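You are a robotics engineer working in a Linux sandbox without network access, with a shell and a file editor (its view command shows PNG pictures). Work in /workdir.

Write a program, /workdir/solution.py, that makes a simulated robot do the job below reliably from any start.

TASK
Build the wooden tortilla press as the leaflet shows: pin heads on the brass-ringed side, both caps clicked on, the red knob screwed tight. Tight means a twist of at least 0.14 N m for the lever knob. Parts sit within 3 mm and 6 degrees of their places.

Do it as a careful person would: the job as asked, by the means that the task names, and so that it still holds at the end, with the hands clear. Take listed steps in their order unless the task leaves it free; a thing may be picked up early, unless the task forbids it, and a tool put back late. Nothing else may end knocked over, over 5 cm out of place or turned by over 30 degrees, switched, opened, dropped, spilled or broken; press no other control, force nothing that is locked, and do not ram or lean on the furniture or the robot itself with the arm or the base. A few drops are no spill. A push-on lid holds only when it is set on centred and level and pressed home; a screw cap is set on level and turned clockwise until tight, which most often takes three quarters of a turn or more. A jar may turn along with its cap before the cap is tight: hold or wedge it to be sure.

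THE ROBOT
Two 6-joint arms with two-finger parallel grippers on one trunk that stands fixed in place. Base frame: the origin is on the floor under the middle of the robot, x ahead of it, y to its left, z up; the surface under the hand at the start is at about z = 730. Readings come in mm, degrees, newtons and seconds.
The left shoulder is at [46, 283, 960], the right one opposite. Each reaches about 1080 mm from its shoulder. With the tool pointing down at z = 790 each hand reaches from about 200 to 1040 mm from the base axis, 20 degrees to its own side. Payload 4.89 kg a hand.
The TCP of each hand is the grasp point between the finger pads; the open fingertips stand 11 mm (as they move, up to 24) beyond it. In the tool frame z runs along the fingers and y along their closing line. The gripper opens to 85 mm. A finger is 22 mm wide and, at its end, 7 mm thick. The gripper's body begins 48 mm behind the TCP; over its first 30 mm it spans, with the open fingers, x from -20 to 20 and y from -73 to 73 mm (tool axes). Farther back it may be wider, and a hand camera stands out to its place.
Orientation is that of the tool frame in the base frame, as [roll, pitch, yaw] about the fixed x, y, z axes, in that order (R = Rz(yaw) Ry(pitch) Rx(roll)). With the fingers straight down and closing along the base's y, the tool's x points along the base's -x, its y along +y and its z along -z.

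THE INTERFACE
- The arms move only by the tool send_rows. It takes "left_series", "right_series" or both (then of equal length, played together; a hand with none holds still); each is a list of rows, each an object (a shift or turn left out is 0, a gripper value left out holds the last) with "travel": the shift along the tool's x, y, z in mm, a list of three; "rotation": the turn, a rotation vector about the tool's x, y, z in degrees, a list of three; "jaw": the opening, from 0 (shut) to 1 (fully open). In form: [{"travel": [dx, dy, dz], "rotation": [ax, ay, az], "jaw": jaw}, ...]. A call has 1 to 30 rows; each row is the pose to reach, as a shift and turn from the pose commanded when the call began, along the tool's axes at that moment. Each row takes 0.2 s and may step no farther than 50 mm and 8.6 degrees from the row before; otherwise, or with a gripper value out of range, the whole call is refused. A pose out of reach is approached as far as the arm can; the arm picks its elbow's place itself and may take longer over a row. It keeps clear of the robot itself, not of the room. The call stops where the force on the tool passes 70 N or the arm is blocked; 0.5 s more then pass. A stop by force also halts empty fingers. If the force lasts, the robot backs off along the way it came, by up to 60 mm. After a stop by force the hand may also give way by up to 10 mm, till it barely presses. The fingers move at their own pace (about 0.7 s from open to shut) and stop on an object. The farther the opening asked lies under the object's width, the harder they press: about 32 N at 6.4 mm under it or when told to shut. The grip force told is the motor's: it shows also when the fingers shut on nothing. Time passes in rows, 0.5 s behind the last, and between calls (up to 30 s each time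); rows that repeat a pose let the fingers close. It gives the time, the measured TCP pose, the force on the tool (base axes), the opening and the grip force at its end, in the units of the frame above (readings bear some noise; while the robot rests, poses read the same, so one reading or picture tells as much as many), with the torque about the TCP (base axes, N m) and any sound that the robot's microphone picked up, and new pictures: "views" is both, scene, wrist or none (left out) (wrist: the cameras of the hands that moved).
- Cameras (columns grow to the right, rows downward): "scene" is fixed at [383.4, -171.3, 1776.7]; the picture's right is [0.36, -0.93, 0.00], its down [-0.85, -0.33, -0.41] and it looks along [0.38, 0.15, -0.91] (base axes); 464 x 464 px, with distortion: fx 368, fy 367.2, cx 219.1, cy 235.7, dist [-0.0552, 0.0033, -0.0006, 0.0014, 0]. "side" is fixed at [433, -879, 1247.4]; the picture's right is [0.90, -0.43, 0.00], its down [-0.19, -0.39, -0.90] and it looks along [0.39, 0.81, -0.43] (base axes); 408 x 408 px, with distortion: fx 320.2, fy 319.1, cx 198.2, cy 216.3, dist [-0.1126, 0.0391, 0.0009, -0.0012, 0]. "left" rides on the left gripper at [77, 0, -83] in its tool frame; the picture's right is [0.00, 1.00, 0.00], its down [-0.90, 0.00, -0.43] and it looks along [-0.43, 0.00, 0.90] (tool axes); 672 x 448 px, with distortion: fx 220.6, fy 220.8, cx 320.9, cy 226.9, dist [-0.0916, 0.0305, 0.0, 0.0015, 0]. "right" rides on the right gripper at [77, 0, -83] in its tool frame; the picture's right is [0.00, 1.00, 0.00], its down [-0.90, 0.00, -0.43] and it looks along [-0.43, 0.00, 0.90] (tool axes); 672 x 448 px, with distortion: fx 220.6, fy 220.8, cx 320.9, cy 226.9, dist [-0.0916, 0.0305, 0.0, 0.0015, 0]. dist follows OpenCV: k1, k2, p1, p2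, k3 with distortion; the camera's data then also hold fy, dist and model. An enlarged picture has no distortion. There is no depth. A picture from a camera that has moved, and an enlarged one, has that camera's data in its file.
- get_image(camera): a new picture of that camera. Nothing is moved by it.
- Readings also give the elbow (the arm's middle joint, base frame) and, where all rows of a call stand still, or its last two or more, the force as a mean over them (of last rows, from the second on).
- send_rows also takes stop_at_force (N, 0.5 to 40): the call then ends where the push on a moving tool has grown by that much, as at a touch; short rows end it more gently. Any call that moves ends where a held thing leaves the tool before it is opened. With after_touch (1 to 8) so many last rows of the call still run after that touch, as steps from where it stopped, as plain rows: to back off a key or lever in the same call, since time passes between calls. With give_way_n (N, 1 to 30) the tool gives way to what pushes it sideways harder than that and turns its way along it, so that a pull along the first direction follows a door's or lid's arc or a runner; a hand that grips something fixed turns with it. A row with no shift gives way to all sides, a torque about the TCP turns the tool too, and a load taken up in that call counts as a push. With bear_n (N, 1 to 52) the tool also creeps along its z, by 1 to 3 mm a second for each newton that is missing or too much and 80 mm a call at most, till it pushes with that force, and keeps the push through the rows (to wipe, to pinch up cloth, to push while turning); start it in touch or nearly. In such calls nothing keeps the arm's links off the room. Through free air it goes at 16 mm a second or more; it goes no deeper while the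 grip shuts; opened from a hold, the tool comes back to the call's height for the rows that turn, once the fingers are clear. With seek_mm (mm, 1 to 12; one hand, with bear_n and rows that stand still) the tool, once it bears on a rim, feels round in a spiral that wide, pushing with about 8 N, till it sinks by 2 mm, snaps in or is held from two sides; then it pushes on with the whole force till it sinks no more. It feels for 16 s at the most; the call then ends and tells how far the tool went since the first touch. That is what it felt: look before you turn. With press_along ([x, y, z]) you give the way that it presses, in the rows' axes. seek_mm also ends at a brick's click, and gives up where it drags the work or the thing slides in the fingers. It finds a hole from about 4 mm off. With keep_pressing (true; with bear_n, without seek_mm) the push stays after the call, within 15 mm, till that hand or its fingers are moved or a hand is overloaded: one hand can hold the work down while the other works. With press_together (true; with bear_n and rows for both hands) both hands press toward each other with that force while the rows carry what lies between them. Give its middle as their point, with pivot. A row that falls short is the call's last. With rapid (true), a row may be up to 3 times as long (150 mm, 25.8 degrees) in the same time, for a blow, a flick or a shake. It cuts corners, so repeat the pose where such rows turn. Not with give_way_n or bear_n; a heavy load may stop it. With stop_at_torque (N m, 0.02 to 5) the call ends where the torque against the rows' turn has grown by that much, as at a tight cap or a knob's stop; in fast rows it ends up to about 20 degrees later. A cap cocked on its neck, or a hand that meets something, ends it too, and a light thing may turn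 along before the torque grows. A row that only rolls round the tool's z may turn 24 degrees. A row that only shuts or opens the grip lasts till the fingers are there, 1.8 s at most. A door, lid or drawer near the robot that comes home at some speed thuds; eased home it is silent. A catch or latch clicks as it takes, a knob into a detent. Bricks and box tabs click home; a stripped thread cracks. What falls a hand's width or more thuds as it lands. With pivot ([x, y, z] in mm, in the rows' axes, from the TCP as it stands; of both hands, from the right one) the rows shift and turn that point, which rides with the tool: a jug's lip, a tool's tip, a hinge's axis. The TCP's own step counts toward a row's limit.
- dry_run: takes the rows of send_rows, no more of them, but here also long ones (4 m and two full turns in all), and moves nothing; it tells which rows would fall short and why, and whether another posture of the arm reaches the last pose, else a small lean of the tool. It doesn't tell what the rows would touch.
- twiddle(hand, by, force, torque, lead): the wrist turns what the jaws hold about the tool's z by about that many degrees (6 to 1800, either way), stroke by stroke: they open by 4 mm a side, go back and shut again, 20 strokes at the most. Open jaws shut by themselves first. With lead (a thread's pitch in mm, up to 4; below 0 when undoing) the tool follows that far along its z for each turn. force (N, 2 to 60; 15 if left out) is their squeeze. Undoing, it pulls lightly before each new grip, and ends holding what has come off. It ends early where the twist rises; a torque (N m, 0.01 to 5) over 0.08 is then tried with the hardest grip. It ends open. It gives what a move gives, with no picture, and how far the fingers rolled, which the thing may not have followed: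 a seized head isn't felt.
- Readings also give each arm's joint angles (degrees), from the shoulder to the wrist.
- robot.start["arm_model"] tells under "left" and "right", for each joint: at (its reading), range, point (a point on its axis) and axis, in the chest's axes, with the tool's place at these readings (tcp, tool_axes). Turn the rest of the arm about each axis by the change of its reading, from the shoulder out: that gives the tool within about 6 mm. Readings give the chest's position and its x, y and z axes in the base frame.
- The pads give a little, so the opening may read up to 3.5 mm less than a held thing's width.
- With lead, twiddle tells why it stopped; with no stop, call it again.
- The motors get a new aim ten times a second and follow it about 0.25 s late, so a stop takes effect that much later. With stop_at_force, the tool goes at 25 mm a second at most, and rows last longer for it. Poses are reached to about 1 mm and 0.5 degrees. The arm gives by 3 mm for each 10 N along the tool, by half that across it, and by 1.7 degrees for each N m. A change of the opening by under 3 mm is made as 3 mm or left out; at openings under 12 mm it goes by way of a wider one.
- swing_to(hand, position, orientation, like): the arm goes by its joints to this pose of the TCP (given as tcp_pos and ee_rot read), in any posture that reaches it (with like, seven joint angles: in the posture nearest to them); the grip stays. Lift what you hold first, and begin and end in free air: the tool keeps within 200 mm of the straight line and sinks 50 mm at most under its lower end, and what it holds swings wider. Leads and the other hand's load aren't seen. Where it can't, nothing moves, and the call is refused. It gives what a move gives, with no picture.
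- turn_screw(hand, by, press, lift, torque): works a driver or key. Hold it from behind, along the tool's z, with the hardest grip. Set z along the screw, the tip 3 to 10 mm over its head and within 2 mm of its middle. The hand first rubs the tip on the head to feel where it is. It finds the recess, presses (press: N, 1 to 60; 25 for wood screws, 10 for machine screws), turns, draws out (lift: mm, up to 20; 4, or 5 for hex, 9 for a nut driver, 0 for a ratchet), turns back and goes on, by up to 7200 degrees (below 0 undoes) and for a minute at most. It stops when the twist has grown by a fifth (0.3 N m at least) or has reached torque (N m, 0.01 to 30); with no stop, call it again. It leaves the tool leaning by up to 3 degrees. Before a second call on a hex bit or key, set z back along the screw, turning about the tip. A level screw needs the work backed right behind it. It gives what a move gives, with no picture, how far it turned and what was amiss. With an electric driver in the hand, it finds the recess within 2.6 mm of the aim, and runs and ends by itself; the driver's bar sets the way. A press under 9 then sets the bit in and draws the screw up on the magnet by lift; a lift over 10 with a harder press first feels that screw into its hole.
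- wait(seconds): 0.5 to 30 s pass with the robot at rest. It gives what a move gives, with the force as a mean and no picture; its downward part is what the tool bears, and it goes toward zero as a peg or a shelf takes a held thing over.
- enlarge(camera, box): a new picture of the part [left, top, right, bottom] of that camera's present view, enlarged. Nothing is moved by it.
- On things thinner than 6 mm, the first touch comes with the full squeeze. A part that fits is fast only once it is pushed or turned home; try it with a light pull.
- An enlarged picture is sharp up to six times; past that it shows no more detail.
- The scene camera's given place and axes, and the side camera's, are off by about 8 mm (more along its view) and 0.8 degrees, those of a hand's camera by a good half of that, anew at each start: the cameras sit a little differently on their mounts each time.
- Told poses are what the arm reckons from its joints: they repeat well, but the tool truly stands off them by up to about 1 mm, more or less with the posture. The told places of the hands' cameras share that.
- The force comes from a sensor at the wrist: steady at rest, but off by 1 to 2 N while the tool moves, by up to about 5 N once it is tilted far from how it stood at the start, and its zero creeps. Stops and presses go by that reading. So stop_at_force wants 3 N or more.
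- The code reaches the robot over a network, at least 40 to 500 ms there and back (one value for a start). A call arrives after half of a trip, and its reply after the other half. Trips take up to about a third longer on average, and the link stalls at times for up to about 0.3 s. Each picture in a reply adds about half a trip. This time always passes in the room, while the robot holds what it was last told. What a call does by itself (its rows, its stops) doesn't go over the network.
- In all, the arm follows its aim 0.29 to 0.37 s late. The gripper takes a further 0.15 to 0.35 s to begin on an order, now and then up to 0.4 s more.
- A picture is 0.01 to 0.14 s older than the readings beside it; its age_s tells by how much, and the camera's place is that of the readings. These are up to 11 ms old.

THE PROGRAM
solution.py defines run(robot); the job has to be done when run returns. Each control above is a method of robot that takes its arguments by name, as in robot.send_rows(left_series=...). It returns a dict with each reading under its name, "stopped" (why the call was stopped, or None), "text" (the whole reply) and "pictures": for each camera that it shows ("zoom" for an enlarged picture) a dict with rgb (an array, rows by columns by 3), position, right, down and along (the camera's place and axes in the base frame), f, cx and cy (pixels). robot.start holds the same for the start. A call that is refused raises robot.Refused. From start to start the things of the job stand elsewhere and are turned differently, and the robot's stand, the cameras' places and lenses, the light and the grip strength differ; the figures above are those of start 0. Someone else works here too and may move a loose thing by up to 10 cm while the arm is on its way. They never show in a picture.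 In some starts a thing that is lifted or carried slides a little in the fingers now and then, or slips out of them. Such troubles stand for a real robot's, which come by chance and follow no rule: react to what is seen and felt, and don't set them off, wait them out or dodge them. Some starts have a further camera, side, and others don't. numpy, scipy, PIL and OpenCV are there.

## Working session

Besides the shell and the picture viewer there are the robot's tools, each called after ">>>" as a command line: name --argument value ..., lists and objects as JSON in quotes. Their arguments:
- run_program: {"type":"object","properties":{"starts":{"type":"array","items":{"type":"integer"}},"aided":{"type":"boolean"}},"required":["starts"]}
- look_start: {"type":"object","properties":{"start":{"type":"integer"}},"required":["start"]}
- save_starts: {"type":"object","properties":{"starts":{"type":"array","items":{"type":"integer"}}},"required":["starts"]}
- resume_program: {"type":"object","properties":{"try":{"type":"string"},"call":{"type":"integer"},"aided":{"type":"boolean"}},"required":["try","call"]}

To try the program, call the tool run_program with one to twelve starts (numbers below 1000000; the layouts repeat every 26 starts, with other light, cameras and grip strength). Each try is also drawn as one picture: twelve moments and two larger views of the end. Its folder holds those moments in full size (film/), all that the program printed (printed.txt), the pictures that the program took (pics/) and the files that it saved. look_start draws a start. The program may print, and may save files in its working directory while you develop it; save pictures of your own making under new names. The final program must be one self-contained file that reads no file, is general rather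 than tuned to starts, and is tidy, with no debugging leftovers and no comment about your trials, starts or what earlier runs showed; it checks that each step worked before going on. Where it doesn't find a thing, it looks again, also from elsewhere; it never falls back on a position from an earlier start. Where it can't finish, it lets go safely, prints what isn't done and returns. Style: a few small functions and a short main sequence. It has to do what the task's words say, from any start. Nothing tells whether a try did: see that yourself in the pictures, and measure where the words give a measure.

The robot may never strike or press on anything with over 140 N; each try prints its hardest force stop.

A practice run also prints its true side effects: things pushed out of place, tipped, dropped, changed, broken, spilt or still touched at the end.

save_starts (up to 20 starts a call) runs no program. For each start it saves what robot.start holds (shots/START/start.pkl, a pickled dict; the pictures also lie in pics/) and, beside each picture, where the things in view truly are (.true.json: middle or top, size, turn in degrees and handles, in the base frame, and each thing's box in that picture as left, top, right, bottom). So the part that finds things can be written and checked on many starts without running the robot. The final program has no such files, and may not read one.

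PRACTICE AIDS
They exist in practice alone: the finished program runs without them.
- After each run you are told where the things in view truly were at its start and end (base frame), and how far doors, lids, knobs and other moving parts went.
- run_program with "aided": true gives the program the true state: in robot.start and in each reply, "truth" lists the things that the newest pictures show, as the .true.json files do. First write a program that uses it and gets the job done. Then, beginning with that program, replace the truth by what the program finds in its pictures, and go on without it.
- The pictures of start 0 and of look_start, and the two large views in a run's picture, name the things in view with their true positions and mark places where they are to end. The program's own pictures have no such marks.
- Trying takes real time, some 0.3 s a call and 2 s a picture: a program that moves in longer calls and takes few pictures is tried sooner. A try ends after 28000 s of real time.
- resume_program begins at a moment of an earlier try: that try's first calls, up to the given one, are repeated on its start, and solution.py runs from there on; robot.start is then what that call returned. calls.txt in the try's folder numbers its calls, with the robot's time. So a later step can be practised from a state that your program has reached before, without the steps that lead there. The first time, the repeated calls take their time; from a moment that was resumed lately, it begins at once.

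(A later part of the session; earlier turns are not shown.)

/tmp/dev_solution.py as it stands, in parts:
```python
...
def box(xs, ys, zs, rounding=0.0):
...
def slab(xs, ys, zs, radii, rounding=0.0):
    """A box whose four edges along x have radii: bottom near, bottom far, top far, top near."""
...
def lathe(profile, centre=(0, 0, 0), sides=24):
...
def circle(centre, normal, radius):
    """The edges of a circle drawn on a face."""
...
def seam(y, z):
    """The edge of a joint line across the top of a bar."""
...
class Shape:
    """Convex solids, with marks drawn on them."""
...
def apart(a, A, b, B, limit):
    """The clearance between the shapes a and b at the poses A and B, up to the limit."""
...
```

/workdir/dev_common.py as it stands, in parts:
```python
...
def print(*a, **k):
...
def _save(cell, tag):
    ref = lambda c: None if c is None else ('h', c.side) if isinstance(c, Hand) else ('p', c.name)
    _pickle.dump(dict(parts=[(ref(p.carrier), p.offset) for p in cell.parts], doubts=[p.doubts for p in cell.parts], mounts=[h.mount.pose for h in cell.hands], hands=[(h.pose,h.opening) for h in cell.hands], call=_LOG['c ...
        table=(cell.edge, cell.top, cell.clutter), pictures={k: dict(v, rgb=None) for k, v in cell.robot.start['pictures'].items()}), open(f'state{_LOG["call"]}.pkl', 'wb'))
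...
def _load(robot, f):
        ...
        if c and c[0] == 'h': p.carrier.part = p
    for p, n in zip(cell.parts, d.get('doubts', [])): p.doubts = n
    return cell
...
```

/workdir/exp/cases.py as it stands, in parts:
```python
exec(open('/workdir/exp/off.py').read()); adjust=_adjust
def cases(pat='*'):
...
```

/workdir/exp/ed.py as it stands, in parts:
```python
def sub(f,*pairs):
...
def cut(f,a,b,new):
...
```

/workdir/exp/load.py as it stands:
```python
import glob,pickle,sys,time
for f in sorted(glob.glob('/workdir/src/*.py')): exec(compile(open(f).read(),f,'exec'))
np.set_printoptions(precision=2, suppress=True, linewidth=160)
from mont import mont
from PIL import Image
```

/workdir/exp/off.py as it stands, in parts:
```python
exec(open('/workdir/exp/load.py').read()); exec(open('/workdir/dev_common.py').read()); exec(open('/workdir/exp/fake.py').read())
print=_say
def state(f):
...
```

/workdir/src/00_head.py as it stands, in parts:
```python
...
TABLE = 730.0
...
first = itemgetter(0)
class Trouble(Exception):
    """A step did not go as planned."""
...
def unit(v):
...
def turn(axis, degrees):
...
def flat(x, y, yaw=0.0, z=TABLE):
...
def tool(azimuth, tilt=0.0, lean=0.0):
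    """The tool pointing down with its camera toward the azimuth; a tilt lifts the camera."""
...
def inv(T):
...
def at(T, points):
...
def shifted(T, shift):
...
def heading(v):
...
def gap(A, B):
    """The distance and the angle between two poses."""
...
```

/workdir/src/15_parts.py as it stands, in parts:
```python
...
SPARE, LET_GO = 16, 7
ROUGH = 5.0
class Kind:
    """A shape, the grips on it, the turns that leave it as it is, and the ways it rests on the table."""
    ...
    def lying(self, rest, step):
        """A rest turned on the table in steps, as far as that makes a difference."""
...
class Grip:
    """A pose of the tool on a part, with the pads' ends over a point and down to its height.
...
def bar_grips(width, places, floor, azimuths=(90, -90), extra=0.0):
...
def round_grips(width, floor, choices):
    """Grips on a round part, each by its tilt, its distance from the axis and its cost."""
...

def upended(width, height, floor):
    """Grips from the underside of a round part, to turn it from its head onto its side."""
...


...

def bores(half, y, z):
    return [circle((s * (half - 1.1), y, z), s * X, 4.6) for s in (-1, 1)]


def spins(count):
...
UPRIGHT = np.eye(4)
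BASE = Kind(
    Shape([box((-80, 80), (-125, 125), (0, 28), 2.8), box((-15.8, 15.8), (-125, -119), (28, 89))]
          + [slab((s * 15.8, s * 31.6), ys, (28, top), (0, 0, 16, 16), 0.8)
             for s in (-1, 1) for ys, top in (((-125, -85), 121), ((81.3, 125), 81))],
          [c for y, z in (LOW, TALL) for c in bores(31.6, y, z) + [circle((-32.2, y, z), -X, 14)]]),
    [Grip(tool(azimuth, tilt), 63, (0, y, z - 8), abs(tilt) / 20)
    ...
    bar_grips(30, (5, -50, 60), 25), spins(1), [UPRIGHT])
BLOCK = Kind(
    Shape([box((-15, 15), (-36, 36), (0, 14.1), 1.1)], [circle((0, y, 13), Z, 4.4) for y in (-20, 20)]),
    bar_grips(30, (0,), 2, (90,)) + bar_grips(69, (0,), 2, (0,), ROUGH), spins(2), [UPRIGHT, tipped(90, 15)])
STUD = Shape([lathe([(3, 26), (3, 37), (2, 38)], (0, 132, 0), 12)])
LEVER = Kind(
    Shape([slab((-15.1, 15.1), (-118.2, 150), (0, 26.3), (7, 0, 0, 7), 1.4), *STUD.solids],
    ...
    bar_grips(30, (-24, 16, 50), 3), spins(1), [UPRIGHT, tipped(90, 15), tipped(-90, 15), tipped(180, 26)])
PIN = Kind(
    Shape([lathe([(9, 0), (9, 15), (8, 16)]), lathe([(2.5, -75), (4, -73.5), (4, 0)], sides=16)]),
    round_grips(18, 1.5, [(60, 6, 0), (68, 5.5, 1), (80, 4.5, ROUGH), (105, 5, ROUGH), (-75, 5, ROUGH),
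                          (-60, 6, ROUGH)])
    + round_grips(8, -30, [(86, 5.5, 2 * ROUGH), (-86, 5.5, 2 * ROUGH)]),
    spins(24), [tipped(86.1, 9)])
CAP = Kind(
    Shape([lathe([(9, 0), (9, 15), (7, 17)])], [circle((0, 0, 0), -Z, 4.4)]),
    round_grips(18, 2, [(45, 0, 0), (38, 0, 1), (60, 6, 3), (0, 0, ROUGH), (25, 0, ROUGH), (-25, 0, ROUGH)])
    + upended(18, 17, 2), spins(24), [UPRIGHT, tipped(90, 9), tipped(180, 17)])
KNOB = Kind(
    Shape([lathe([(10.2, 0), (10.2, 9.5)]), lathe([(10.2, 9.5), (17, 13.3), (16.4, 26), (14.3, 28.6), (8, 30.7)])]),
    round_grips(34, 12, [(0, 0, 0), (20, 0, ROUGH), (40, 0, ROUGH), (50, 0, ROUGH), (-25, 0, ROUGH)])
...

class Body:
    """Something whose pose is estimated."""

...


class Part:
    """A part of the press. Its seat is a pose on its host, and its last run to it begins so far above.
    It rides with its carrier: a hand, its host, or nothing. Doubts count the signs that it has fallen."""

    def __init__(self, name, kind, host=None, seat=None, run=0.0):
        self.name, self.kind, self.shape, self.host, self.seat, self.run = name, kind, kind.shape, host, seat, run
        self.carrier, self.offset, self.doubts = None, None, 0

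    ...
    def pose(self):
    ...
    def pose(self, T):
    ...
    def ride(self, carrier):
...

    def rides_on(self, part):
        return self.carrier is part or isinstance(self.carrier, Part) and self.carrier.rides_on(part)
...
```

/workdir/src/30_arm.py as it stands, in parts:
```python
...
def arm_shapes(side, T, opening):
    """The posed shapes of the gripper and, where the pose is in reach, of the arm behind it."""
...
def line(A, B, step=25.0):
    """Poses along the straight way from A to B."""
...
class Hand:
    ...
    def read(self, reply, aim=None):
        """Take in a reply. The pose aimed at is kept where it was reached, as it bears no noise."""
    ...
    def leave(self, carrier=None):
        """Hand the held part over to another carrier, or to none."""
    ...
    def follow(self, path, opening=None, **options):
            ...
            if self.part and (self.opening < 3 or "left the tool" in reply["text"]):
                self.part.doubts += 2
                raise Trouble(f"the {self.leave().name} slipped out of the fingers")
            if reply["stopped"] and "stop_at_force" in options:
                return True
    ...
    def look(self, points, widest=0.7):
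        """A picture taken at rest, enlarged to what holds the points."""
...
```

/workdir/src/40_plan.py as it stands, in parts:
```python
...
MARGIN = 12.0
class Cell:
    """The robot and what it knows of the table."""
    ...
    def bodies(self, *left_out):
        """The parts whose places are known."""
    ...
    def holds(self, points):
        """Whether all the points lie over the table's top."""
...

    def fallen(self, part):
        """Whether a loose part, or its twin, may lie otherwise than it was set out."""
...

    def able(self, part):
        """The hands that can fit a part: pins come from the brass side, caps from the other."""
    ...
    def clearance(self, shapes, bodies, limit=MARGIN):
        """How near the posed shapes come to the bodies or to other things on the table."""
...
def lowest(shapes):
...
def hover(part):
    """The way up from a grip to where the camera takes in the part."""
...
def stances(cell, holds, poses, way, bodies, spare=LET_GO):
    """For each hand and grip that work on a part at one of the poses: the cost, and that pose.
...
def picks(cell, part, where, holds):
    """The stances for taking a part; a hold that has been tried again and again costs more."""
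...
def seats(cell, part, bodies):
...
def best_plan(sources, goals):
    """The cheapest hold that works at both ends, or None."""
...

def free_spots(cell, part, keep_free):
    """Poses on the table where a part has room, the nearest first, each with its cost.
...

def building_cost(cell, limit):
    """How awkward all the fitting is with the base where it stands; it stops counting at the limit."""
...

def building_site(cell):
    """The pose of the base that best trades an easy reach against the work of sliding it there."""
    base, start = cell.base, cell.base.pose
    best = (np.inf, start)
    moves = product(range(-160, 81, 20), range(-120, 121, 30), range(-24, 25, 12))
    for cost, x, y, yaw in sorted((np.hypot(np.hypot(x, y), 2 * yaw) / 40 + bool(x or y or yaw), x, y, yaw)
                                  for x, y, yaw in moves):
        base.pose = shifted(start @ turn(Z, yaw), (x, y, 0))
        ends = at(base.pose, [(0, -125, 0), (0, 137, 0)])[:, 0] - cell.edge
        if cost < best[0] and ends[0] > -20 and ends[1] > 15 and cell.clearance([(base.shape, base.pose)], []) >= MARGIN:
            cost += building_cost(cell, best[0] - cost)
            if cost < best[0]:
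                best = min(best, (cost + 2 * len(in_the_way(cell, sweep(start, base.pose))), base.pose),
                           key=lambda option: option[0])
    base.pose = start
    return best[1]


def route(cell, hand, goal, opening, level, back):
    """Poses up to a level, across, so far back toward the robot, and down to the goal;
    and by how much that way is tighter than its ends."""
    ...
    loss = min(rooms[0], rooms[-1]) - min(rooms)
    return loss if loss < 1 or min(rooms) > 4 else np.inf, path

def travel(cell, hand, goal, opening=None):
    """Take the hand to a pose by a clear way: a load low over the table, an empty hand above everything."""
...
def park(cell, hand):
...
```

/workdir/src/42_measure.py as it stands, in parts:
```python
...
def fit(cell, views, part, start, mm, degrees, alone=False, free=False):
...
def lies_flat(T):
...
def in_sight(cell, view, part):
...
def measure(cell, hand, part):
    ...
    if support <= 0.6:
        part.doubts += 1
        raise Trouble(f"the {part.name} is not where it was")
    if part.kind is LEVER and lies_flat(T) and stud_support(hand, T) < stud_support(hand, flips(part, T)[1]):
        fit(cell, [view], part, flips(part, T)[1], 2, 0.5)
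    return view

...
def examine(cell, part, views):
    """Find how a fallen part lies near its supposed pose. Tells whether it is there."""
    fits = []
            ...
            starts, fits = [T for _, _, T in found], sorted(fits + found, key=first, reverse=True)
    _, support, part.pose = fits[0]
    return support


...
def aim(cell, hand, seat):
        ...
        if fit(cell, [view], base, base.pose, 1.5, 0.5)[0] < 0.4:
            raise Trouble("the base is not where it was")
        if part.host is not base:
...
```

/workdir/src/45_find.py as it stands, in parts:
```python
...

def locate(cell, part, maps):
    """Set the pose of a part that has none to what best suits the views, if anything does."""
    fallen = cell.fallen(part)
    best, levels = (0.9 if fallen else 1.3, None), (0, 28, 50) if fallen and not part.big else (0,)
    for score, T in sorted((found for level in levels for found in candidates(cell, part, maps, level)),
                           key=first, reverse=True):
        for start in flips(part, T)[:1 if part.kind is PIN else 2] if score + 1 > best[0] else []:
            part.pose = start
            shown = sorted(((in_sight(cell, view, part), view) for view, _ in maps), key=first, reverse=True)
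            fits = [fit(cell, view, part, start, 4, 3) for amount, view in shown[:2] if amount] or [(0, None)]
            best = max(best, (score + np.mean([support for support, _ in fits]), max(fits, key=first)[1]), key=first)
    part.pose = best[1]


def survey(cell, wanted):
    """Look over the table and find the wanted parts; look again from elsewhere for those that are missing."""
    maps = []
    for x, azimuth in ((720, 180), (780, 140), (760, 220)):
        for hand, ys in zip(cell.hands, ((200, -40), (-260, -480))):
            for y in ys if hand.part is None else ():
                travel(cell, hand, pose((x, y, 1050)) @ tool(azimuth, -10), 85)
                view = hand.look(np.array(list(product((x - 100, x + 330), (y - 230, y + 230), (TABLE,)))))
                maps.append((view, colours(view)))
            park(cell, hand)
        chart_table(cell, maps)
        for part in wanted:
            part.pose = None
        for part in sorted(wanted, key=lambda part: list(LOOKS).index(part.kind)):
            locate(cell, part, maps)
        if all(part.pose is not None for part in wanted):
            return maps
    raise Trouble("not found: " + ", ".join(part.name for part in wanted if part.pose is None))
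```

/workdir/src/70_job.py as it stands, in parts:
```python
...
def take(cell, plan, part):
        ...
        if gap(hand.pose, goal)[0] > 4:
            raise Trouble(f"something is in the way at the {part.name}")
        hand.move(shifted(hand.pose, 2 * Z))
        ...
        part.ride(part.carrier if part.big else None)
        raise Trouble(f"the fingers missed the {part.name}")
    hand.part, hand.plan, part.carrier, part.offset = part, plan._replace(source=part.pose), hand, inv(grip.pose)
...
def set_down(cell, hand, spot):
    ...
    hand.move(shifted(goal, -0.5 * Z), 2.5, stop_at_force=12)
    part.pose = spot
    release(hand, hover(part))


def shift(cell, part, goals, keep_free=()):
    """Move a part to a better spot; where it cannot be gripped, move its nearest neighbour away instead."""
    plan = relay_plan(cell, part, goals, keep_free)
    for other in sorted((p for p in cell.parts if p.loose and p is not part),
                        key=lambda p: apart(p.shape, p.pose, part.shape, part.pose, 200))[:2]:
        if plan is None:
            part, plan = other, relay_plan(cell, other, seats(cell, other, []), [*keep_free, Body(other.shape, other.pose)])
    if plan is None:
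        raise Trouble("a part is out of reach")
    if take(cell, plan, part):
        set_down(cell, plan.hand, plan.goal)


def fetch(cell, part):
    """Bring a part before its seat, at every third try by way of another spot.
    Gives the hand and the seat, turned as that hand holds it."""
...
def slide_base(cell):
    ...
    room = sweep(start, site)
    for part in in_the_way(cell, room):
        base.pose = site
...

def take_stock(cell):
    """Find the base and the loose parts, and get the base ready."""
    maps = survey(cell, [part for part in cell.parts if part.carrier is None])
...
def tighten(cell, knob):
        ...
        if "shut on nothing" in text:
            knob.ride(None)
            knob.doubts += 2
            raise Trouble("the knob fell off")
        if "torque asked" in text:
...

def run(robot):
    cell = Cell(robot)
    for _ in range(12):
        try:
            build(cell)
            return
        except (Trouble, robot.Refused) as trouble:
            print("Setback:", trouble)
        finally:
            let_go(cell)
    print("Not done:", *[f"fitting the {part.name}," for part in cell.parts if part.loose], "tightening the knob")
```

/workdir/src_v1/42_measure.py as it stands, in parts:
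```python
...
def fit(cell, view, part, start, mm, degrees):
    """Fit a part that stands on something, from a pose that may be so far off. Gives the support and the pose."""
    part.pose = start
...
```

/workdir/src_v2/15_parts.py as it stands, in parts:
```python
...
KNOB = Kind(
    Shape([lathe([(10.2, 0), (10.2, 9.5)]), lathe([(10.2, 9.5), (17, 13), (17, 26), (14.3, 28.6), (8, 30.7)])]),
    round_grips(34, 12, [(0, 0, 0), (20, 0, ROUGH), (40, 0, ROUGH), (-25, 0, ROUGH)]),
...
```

```bash
cd /workdir; cp -r src src_v3; python - <<'E'
exec(open('exp/ed.py').read())
f='src/15_parts.py'
sub(f,'(17, 13.3), (16.4, 26), (14.3, 28.6)','(17, 13), (17, 26), (14.3, 28.6)')
cut(f,'def upended','def bores','''def lying_in(rest, grips):
    """Grips that are given for the part as it lies in a rest."""
    for grip in grips:
        grip.pose = inv(rest) @ grip.pose
    return grips


def tipped(degrees, height, aside=0.0):
    return pose((aside, 0, height)) @ turn(Y, degrees)


def round_kind(shape, width, grips, side, head, floor):
    """A round part that may lie on its side or its head; rough grips turn it from there."""
    turning = [Grip(tool(azimuth, tilt), width, (at(side, shape.centre)[0], 0, 2), ROUGH)
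               for azimuth in (0, 180) for tilt in (0, 22)]
    tipping = round_grips(width, floor, [(40, 0, ROUGH), (50, 1, ROUGH)])
    return Kind(shape, grips + lying_in(side, turning) + lying_in(head, tipping), spins(24), [UPRIGHT, side, head])


''')
cut(f,'LEVER = Kind(','PIN = Kind(','''ROLLED = [(tipped(90, 15.1, -13.15), 26, 21), (tipped(-90, 15.1, 13.15), 26, 21), (tipped(180, 26.3), 30, 17)]
LEVER = Kind(
    Shape([slab((-15.1, 15.1), (-118.2, 150), (0, 26.3), (7, 0, 0, 7), 1.4), *STUD.solids],
          [*bores(15.1, -105, 13.2), seam(-90.5, 26)]),
    bar_grips(30, (-24, 16, 50), 3)
    + [grip for rest, width, floor in ROLLED for grip in lying_in(rest, bar_grips(width, (16,), floor, extra=ROUGH))],
    spins(1), [UPRIGHT, *map(first, ROLLED)])
''')
cut(f,'CAP = Kind(','class Body','''CAP = round_kind(
    Shape([lathe([(9, 0), (9, 15), (7, 17)])], [circle((0, 0, 0), -Z, 4.4)]), 18,
    round_grips(18, 2, [(45, 0, 0), (38, 0, 1), (60, 6, 3), (0, 0, ROUGH), (25, 0, ROUGH), (-25, 0, ROUGH)]),
    tipped(90, 9), tipped(180, 17), 2)
KNOB = round_kind(
    Shape([lathe([(10.2, 0), (10.2, 9.5)]), lathe([(10.2, 9.5), (17, 13), (17, 26), (14.3, 28.6), (8, 30.7)])]), 34,
    round_grips(34, 12, [(0, 0, 0), (20, 0, ROUGH), (40, 0, ROUGH), (50, 0, ROUGH), (-25, 0, ROUGH)]),
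    tipped(94, 18.2), tipped(180, 30.7), 4)


''')
sub(f,'''or nothing. Doubts count the signs that it has fallen."""''','''or nothing. It is lost when it is not where it should be."""''',
'self.carrier, self.offset, self.doubts = None, None, 0','self.carrier, self.offset, self.lost = None, None, False',
'''    def rides_on(self''','''    def lose(self, why):
        self.lost = True
        raise Trouble(f"the {self.name} {why}")

    def rides_on(self''')
sub('src/30_arm.py','''                self.part.doubts += 2
                raise Trouble(f"the {self.leave().name} slipped out of the fingers")
''','''                self.leave().lose("slipped out of the fingers")
''')
f='src/40_plan.py'
cut(f,'    def fallen(','    def able','')
cut(f,'def free_spots','def building_cost','''def put_downs(part):
    """How a part may be set down: upright or, if it is not so now, also on its side.
    A lever that has rolled over is leant so far back that it rolls on by itself."""
    up = part.pose[2, :3]
    if part.kind is not LEVER or up[2] > 0.6:
        return part.kind.rests[:1 + (up[2] < 0.6)]
    roll = heading((up[2], -up[0]))
    T = turn(Y, roll - np.copysign(56, roll))
    return [shifted(T, (4 - at(T, part.shape.corners)[:, 2].min()) * Z)]


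def free_spots(cell, part, keep_free):
    """Poses on the table where a part has room, the nearest first, each with its cost."""
    spots = [shifted(T, (x, y, 0)) for rest, step in zip(put_downs(part), (40, 80)) for T in part.kind.lying(rest, 30)
             for x in np.arange(cell.edge + 50, 1000, step) for y in range(-520, 441, step)]
    for spot in sorted(spots, key=lambda T: np.linalg.norm(T[:2, 3] - part.pose[:2, 3])):
        corners = at(spot, part.shape.corners)
        if cell.holds(corners - (20, 0, 0)):
            room = cell.clearance([(part.shape, spot)], [*cell.bodies(part), *keep_free], 40)
            if room > 15:
                yield spot, 0.005 * (40 - room) ** 2 + gap(spot, part.pose)[0] / 100


def detour_cost(cell, part, spot):
    """The cost of a spot from which a part cannot go straight to its seat.
    It is best upright and near the base, or else lying so that it can be set upright."""
    cost = 100 + gap(spot, cell.base.pose)[0] / 10
    if spot[2, 2] > 0.6 or part.kind in (PIN, LEVER):
        return cost
    righting = picks(cell, part, spot, product(cell.hands, [grip for grip in part.kind.grips if grip.pose[2, 2] < -0.5]))
    return cost + 100 + 5 * min(map(first, righting.values()), default=50)


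def relay_plan(cell, part, goals, keep_free=()):
    """A plan that shifts a part to a spot from which it can go to its seat, or else to a handier one; or None."""
    sources = picks(cell, part, part.pose, product(cell.hands, part.kind.grips))
    sources = dict(sorted(sources.items(), key=lambda item: item[1][0])[:12])
    plans, leading_on = [], 0
    for spot, cost in free_spots(cell, part, keep_free) if sources else ():
        plan = best_plan(sources, picks(cell, part, spot, sources))
        if plan:
            onward = best_plan(picks(cell, part, spot, goals), goals)
            leading_on += onward is not None
            cost += onward.cost if onward else 5 * cost + detour_cost(cell, part, spot)
            plans.append(plan._replace(cost=plan.cost + cost))
        if leading_on > 25:
            break
    return min(plans, key=lambda plan: plan.cost, default=None)


def sweep(start, goal):
    """The room that the base needs to slide from one pose to another."""
    return [Body(BASE.shape, T) for T in line(start, goal, 15)] if max(gap(start, goal)) > 1 else []


def in_the_way(cell, start, goal):
    """The loose parts that the base comes too near as it slides."""
    def room(part, T):
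        return apart(part.shape, part.pose, BASE.shape, T, 22)

    return [part for part in cell.parts if part.loose
            and any(room(part, body.pose) < room(part, start) - 1 for body in sweep(start, goal))]


def hemmed_in(cell, part):
    """Whether a part on the table lies so that no hand could take it, when its turn has come."""
    press = [Body(p.shape, p.home) for p in cell.parts[1:cell.parts.index(part)]] + [cell.base]
    return (apart(part.shape, part.pose, BASE.shape, cell.base.pose, 120) < 120 and lowest([(part.shape, part.pose)]) < 5
            and not stances(cell, product(cell.hands, part.kind.grips), [part.pose @ spin for spin in part.kind.spins],
                            hover(part), press, SPARE + 8))


''')
cut(f,'def building_site','def route','''def building_site(cell):
    """The pose of the base that best trades an easy reach against the work of sliding it there."""
    base, start, loose = cell.base, cell.base.pose, [part for part in cell.parts if part.loose]
    best, stuck = (np.inf, start), [part for part in loose if hemmed_in(cell, part)]
    moves = product(range(-160, 81, 20), range(-120, 121, 30), range(-24, 25, 12))
    for cost, x, y, yaw in sorted((np.hypot(np.hypot(x, y), 2 * yaw) / 40 + bool(x or y or yaw), x, y, yaw)
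                                  for x, y, yaw in moves):
        base.pose = shifted(start @ turn(Z, yaw), (x, y, 0))
        ends = at(base.pose, [(0, -125, 0), (0, 137, 0)])[:, 0] - cell.edge
        if cost < best[0] and ends[0] > -20 and ends[1] > 15 and cell.clearance([(base.shape, base.pose)], []) >= MARGIN:
            cost += building_cost(cell, best[0] - cost)
            if cost < best[0]:
                moved = in_the_way(cell, start, base.pose)
                cost += sum(2 + 30 * (part in stuck) if part in moved else 30 * hemmed_in(cell, part) for part in loose)
                best = min(best, (cost, base.pose), key=first)
    base.pose = start
    return best[1]


''')
sub(f,'return loss if loss < 1 or min(rooms) > 4 else np.inf, path','return loss if rooms[-1] > -3 and (loss < 1 or min(rooms) > 4) else np.inf, path')
f='src/42_measure.py'
sub(f,'''        part.doubts += 1
        raise Trouble(f"the {part.name} is not where it was")
    if part.kind is LEVER and lies_flat(T) and stud_support(hand, T) < stud_support(hand, flips(part, T)[1]):
        fit(cell, [view], part, flips(part, T)[1], 2, 0.5)
''','''        part.lose("is not where it was")
    if part.kind is LEVER and lies_flat(T):
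        support, T = max(((stud_support(hand, option), option) for option in flips(part, T)), key=first)
        fit(cell, [view], part, T if support > 0.2 else T @ LEVER.rests[3], 2, 0.5)
''','''            raise Trouble("the base is not where it was")''','''            base.lose("is not where it was")''',
'''Tells whether it is there."""''','''Gives the support and the pose."""''','''    _, support, part.pose = fits[0]
    return support
''','''    return fits[0][1:]
''')
f='src/45_find.py'
cut(f,'def locate',None,'''def locate(cell, part, maps):
    """Set the pose of a part that has none to what best suits the views, if anything does."""
    best = (1.3, None)
    for score, T in candidates(cell, part, maps, 0):
        for start in flips(part, T)[:1 + (part.kind in (BASE, LEVER))] if score + 1 > best[0] else []:
            part.pose = start
            shown = sorted(((in_sight(cell, view, part), view) for view, _ in maps), key=first, reverse=True)
            fits = [fit(cell, [view], part, start, 4, 3) for amount, view in shown[:2] if amount] or [(0, None)]
            best = max(best, (score + np.mean([support for support, _ in fits]), max(fits, key=first)[1]), key=first)
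    part.pose = best[1]


def search(cell, part, maps):
    """Look from three sides at the places where a lost part may lie, the likeliest first."""
    last, part.pose = part.pose, None
    best = (0.6, last)
    places = sorted(((score - (0 if last is None else gap(T, last)[0] / 1500), T)
                     for level in ((0,) if part.big else (0, 28, 50))
                     for score, T in candidates(cell, part, maps, level)), key=first, reverse=True)
    for score, part.pose in places[:4]:
        views = []
        for azimuth in (0, -50, 50) if best[0] < 0.8 and (part.lost or score > 0.45) else ():
            with suppress(Trouble):
                views.append(go_above(cell, part, azimuth).look(around(part, 30)))
        best = max(best, examine(cell, part, views), key=first) if views else best
        part.lost = best[1] is last
    part.pose = best[1]


def look_over(cell, x, azimuth):
    """Views of the table from one row of places, each with its map of colours."""
    for hand, ys in zip(cell.hands, ((200, -40), (-260, -480))):
        for y in ys:
            travel(cell, hand, pose((x, y, 1050)) @ tool(azimuth, -10), 85)
            view = hand.look(np.array(list(product((x - 100, x + 330), (y - 230, y + 230), (TABLE,)))))
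            yield view, colours(view)
        park(cell, hand)


def survey(cell):
    """Find the lost parts or, with none lost, the base and all loose parts; look again from elsewhere if need be."""
    free, maps = [part for part in cell.parts if part.carrier is None], []
    wanted = [] if any(part.lost for part in free) else sorted(free, key=lambda part: list(LOOKS).index(part.kind))
    for x, azimuth in ((720, 180), (780, 140), (760, 220)):
        maps += look_over(cell, x, azimuth)
        chart_table(cell, maps)
        for part in wanted:
            part.pose = None
        for part in wanted:
            locate(cell, part, maps)
        for part in free:
            if part.lost:
                search(cell, part, maps)
        missing = [part for part in free if part.lost or part.pose is None]
        if not missing:
            return chart_clutter(cell, maps)
    for part in missing:
        part.lost = True
    raise Trouble("not found: " + ", ".join(part.name for part in missing))
''')
f='src/70_job.py'
sub(f,'''            raise Trouble(f"something is in the way at the {part.name}")''','''            part.lose("has something in the way of the fingers")''',
'''        raise Trouble(f"the fingers missed the {part.name}")''','''        part.lose("was missed by the fingers")''',
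'''    part.pose = spot
    release(hand, hover(part))
''','''    part.pose, closing = spot, goal[:3, 1]
    release(hand, hover(part)[2] * unit(Z - closing[2] * closing))
    if part.big and not lies_flat(spot):
        part.lose("was left to roll over")
''','''            knob.ride(None)
            knob.doubts += 2
            raise Trouble("the knob fell off")''','''            knob.ride(None)
            knob.lose("fell off")''')
cut(f,'def shift(','def fetch','''def shift(cell, part, goals, keep_free=()):
    """Move a part to a better spot; where it cannot be gripped, move a near neighbour away instead."""
    plan = relay_plan(cell, part, goals, keep_free)
    for room, other in sorted(((apart(p.shape, p.pose, part.shape, part.pose, 80), p)
                               for p in cell.parts if p.loose and p is not part), key=first):
        if plan is None and room < 80:
            stays = [*keep_free, Body(other.shape, other.pose)]
            part, plan = other, relay_plan(cell, other, seats(cell, other, []), stays)
    if plan is None:
        raise Trouble("a part is out of reach")
    if take(cell, plan, part):
        set_down(cell, plan.hand, plan.goal)


''')
sub(f,'for part in in_the_way(cell, room):','for part in in_the_way(cell, start, site):')
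cut(f,'def take_stock','# -----','')
sub(f,'''    take_stock(cell)
''','''    survey(cell)
    slide_base(cell)
    inspect(cell)
''')
cut(f,'def run(',None,'''def run(robot):
    cell, setbacks = Cell(robot), Counter()
    while setbacks.total() < 16 and max(setbacks.values(), default=0) < 4:
        try:
            return build(cell)
        except (Trouble, robot.Refused) as trouble:
            print("Setback:", trouble)
            setbacks[str(trouble)] += 1
        finally:
            let_go(cell)
    print("Not done:", *[f"fitting the {part.name}," for part in cell.parts if part.loose], "tightening the knob")
''')
sub('dev_common.py','doubts=[p.doubts for p in cell.parts]','lost=[p.lost for p in cell.parts]',"for p, n in zip(cell.parts, d.get('doubts', [])): p.doubts = n","for p, n in zip(cell.parts, d.get('lost', [n > 1 for n in d.get('doubts', [])])): p.lost = n and p.carrier is None")
E
python --version; cat > exp/n2.py <<'E'
exec(open('/workdir/exp/off.py').read())
cell=state('runs/028_start4/state460.pkl') if sys.argv[1]=='8' else state('runs/027_start7/'+sorted([f for f in __import__('os').listdir('runs/027_start7') if f.endswith('pkl')],key=lambda f:int(f[5:-4]))[{'7':6,'5':4,'4':3}[sys.argv[1]]])
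p=cell.parts[int(sys.argv[1])]; G=p.kind.grips; goals=seats(cell,p,cell.bodies(p))
for rest in p.kind.rests[1:]:
  for yaw in range(0,360,60) if rest[2,2]>-.9 or p.big else (0,):
    p.pose=flat(800,-380,yaw)@rest; out=[]; t=time.time()
    for _ in range(6):
        if best_plan(picks(cell,p,p.pose,goals),goals): out.append('OK'); break
        plan=relay_plan(cell,p,goals)
        if not plan: out.append('NONE'); break
        out.append(f"{plan.hand.side[0]}{G.index(plan.grip)} c{plan.cost:.0f} t{np.degrees(np.arccos(plan.goal[2,2].clip(-1,1))):.0f}"); p.pose=plan.goal
        if p.big and not lies_flat(p.pose):
            r=max(p.kind.rests,key=lambda r:r[2,:3]@p.pose[2,:3]); p.pose=flat(*p.pose[:2,3],heading(p.pose[:3,1])-90)@r
    print(p.name,f'{rest[2,2]:.0f}',yaw,*out,f'{time.time()-t:.0f}s',flush=True)
E
export OMP_NUM_THREADS=1 OPENBLAS_NUM_THREADS=1; ( (timeout 550 python exp/n2.py 8; timeout 300 python exp/n2.py 4) > v/g1.txt 2>&1 & (timeout 270 python exp/n2.py 7; timeout 270 python exp/n2.py 5) > v/g2.txt 2>&1; wait); cat v/g1.txt v/g2.txt
```

```text
Python 3.13.15
knob -0 0 r7 c244 t94 r3 c5 t0 OK 15s
knob -0 60 r3 c6 t0 OK 7s
knob -0 120 r3 c5 t0 OK 7s
knob -0 180 r3 c5 t0 OK 6s
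knob -0 240 r6 c244 t94 r3 c5 t0 OK 17s
knob -0 300 r6 c244 t94 r3 c5 t0 OK 17s
knob -1 0 r10 c247 t94 r3 c5 t0 OK 12s
block 0 0 NONE 0s
block 0 60 NONE 0s
block 0 120 r15 c12 t0 OK 2s
block 0 180 NONE 0s
block 0 240 NONE 0s
block 0 300 NONE 0s
lever cap 0 0 r8 c11 t90 OK 2s
lever cap 0 60 OK 0s
lever cap 0 120 OK 0s
lever cap 0 180 OK 0s
lever cap 0 240 r6 c11 t90 OK 2s
lever cap 0 300 r8 c11 t90 OK 2s
lever cap -1 0 NONE 3s
lever 0 0 r77 c143 t34 OK 7s
lever 0 60 NONE 2s
lever 0 120 NONE 2s
lever 0 180 r77 c143 t34 OK 8s
lever 0 240 r77 c143 t34 OK 4s
lever 0 300 r77 c143 t34 OK 5s
lever 0 0 r87 c143 t34 OK 4s
lever 0 60 r87 c143 t34 OK 4s
lever 0 120 r87 c143 t34 OK 5s
lever 0 180 r87 c143 t34 OK 6s
lever 0 240 r96 c144 t34 OK 5s
lever 0 300 NONE 2s
lever -1 0 r117 c143 t124 r77 c140 t34 OK 12s
lever -1 60 NONE 2s
lever -1 120 NONE 2s
lever -1 180 r117 c143 t124 r77 c140 t34 OK 15s
lever -1 240 r117 c143 t124 r77 c140 t34 OK 11s
lever -1 300 r117 c143 t124 r77 c140 t34 OK 10s
```

```bash
cd /workdir; python - <<'E'
exec(open('exp/ed.py').read())
f='src/15_parts.py'
cut(f,'def lying_in','def bores','''def rough_grips(rest, width, point, azimuths, tilts=(0, 20)):
    """Grips on a fallen part, given as it lies in a rest."""
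    grips = [Grip(tool(azimuth, tilt), width, point, ROUGH) for azimuth in azimuths for tilt in tilts]
    for grip in grips:
        grip.pose = inv(rest) @ grip.pose
    return grips


def tipped(degrees, height, aside=0.0):
    return pose((aside, 0, height)) @ turn(Y, degrees)


''')
cut(f,'BLOCK = Kind(','STUD =','''BLOCK = Kind(
    Shape([box((-15, 15), (-36, 36), (0, 14.1), 1.1)], [circle((0, y, 13), Z, 4.4) for y in (-20, 20)]),
    bar_grips(30, (0,), 2, (90,)) + bar_grips(69, (0,), 2, (0,), ROUGH)
    + rough_grips(tipped(90, 15), 14, (7, 0, 10), (90, -90)), spins(2), [UPRIGHT, tipped(90, 15)])
''')
sub(f,'26, 21), (tipped(-90, 15.1, 13.15), 26, 21), (tipped(180, 26.3), 30, 17)]','26, 22), (tipped(-90, 15.1, 13.15), 26, 22), (tipped(180, 26.3), 30, 20)]',
'lying_in(rest, bar_grips(width, (16,), floor, extra=ROUGH))]','rough_grips(rest, width, (0, 16, floor), (90, -90))]')
cut(f,'CAP = round_kind(','class Body','''CAP = Kind(
    Shape([lathe([(9, 0), (9, 15), (7, 17)])], [circle((0, 0, 0), -Z, 4.4)]),
    round_grips(18, 2, [(45, 0, 0), (38, 0, 1), (60, 6, 3), (0, 0, ROUGH), (25, 0, ROUGH), (-25, 0, ROUGH)])
    + rough_grips(tipped(90, 9), 18, (8, 0, 2), (0, 180)) + rough_grips(tipped(180, 17), 18, (-5, 0, 2), (0,), (45, 52)),
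    spins(24), [UPRIGHT, tipped(90, 9), tipped(180, 17)])
KNOB = Kind(
    Shape([lathe([(10.2, 0), (10.2, 9.5)]), lathe([(10.2, 9.5), (17, 13), (17, 26), (14.3, 28.6), (8, 30.7)])]),
    round_grips(34, 12, [(0, 0, 0), (20, 0, ROUGH), (40, 0, ROUGH), (50, 0, ROUGH), (-25, 0, ROUGH)])
    + rough_grips(tipped(94, 18), 34, (19, 0, 6), (0, 180)) + rough_grips(tipped(180, 30.7), 34, (0, 0, 4), (0,), (40, 50)),
    spins(24), [UPRIGHT, tipped(94, 18), tipped(180, 30.7)])


''')
sub('src/40_plan.py','''np.copysign(56, roll))
    return [shifted(T, (4 - at(T, part.shape.corners)[:, 2].min()) * Z)]''','''np.copysign(50, roll))
    return [shifted(T, -at(T, part.shape.corners)[:, 2].min() * Z)]''',
'''        plan = best_plan(sources, picks(cell, part, spot, sources))
''','''        poses = [spot @ spin for spin in part.kind.spins]
        plan = best_plan(sources, stances(cell, sources, poses, hover(part), cell.bodies(part)))
''')
sub('src/70_job.py','''    part.pose, closing = spot, goal[:3, 1]
    release(hand, hover(part)[2] * unit(Z - closing[2] * closing))
    if part.big and not lies_flat(spot):
        part.lose("was left to roll over")
''','''    part.pose = spot
    if abs(goal[2, 1]) > 0.6:
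        release(hand, -25 * unit(goal[:3, 2] * (1, 1, 0)))
        part.lose("was left to roll over")
    release(hand, hover(part))
''')
s=open('exp/n2.py').read().replace("r=max(p.kind.rests,key=lambda r:r[2,:3]@p.pose[2,:3])","r=max(p.kind.rests,key=lambda r:r[2,:3]@p.pose[2,:3])"); open('exp/n2.py','w').write(s)
E
export OMP_NUM_THREADS=1 OPENBLAS_NUM_THREADS=1; ( (timeout 550 python exp/n2.py 8; timeout 300 python exp/n2.py 4) > v/g1.txt 2>&1 & (timeout 270 python exp/n2.py 7; timeout 270 python exp/n2.py 5) > v/g2.txt 2>&1; wait); cat v/g1.txt v/g2.txt | cut -c1-70 | paste - - 
```

```text
knob -0 0 r7 c244 t94 r3 c5 t0 OK 13s	knob -0 60 r3 c6 t0 OK 7s
knob -0 120 r3 c5 t0 OK 6s	knob -0 180 r3 c5 t0 OK 5s
knob -0 240 r6 c244 t94 r3 c5 t0 OK 13s	knob -0 300 r6 c244 t94 r3 c5 t0 OK 14s
knob -1 0 r10 c247 t94 r3 c5 t0 OK 11s	block 0 0 NONE 0s
block 0 60 NONE 0s	block 0 120 r15 c12 t0 OK 2s
block 0 180 NONE 0s	block 0 240 NONE 0s
block 0 300 NONE 0s	lever cap 0 0 r8 c11 t90 OK 1s
lever cap 0 60 OK 0s	lever cap 0 120 OK 0s
lever cap 0 180 OK 0s	lever cap 0 240 r6 c11 t90 OK 2s
lever cap 0 300 r8 c11 t90 OK 2s	lever cap -1 0 NONE 3s
lever 0 0 r62 c136 t40 OK 9s	lever 0 60 r61 c137 t40 OK 9s
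lever 0 120 r61 c137 t40 OK 8s	lever 0 180 r62 c136 t40 OK 6s
lever 0 240 r62 c136 t40 OK 8s	lever 0 300 r62 c136 t40 OK 8s
lever 0 0 r67 c135 t40 OK 8s	lever 0 60 r64 c135 t40 OK 8s
lever 0 120 r67 c135 t40 OK 8s	lever 0 180 r64 c135 t40 OK 6s
lever 0 240 r67 c136 t40 OK 8s	lever 0 300 r67 c136 t40 OK 8s
lever -1 0 r70 c137 t130 r62 c133 t40 OK 12s	lever -1 60 r69 c137 t130 r62 c135 t40 OK 16s
lever -1 120 r69 c137 t130 r62 c135 t40 OK 15s	lever -1 180 r70 c137 t130 r62 c133 t40 OK 10s
lever -1 240 r70 c137 t130 r62 c133 t40 OK 12s	lever -1 300 r70 c137 t130 r62 c133 t40 OK 12s
```

```bash
cd /workdir; sed -i 's/p.pose=flat(800,-380,yaw)@rest/p.pose=flat(800,-380-140*(p.kind is BLOCK),yaw)@rest/' exp/n2.py; python exp/n2.py 4; python - <<'E'
exec(open('/workdir/exp/off.py').read())
for g in CAP.grips[-2:]:
    for r in CAP.rests[1:]:
        T=min((flat(0,0)@r@s@g.pose for s in CAP.spins),key=lambda T:T[2,2]); sh=arm_shapes('left',T,25)
        print(f"{T[2,2]:.2f} {lowest(sh[:1]):.1f} {lowest(sh[1:2]):.1f}",T[:3,3],end=' | ')
    print()
E
```

```text
block 0 0 r23 c256 t90 r15 c10 t0 OK 5s
block 0 60 NONE 0s
block 0 120 NONE 0s
block 0 180 r15 c12 t0 OK 2s
block 0 240 NONE 0s
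block 0 300 NONE 0s
-0.71 0.7 16.1 [ -8.47   0.   753.9 ] | -0.71 2.3 41.0 [ 12.91  -7.45 755.47] | 
-0.79 0.8 31.2 [ -7.09   0.   755.03] | -0.62 2.2 27.6 [ 13.89  -8.02 754.09] | 
```

```bash
cd /workdir && ls && wc -l src/*.py && cat build.sh && ls exp runs | head -120
```

```text
build.sh
dev_common.py
exp
fuzz.sh
lg.sh
mont.py
pics
runs
shots
solution.py
src
src_v1
src_v2
src_v3
start0
v
   88 src/00_head.py
  121 src/10_shapes.py
   30 src/12_gripper.py
  166 src/15_parts.py
  130 src/20_vision.py
  144 src/30_arm.py
  244 src/40_plan.py
  162 src/42_measure.py
  161 src/45_find.py
  261 src/70_job.py
 1507 total
#!/bin/bash
# usage: build.sh [dev files...]
cd /workdir; python - "$@" <<'P'
import glob,sys
s='\n\n'.join(open(f).read().strip('\n')+'\n' for f in sorted(glob.glob('src/*.py')))
for f in sys.argv[1:]: s+='\n'+open(f).read()
open('solution.py','w').write(s); compile(s,'solution.py','exec'); print(s.count('\n'),'lines')
P
exp:
c1.py
cases.py
e1.py
e2.py
e3.py
ed.py
f1.py
f2.pkl
f2.py
f3.pkl
f3.py
f4.pkl
f4.py
fake.py
fit0.py
g1.py
g2.py
lay.py
lib0.py
load.py
m1.py
m2.py
m3.py
m4.py
m5.py
m6.py
m7.py
models0.py
models1.py
mont.py
n1.py
n2.py
n3.py
n4.py
o1.py
off.py
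r1.py
t1.py
t10.py
t11.py
t12.py
t2.py
t3.py
t4.py
t5.pkl
t5.py
t6.py
t7.py
t8.py
t9.py
tables.pkl
tables_old.pkl
u1.py
u2.py
u3.py

runs:
001_start0
003_start0
004_start0
006_start0
006_start1
006_start2
006_start33
006_start37
006_start38
006_start4
006_start5
006_start6
006_start9
007_start0
008_start10
008_start11
008_start26
008_start27
008_start28
008_start29
008_start30
008_start31
008_start32
008_start35
008_start7
008_start8
009_start0
010_start0
011_start0
012_start0
013_start0
014_start0
015_start0
016_start0
016_start1
016_start2
016_start3
017_start3
018_start0
018_start1
018_start2
018_start3
018_start4
018_start5
019_start2
020_start1
020_start2
020_start4
020_start6
020_start7
020_start8
021_start1
022_start1
022_start10
022_start2
022_start7
022_start8
022_start9
023_start7
024_start10
025_start7
026_start7
```

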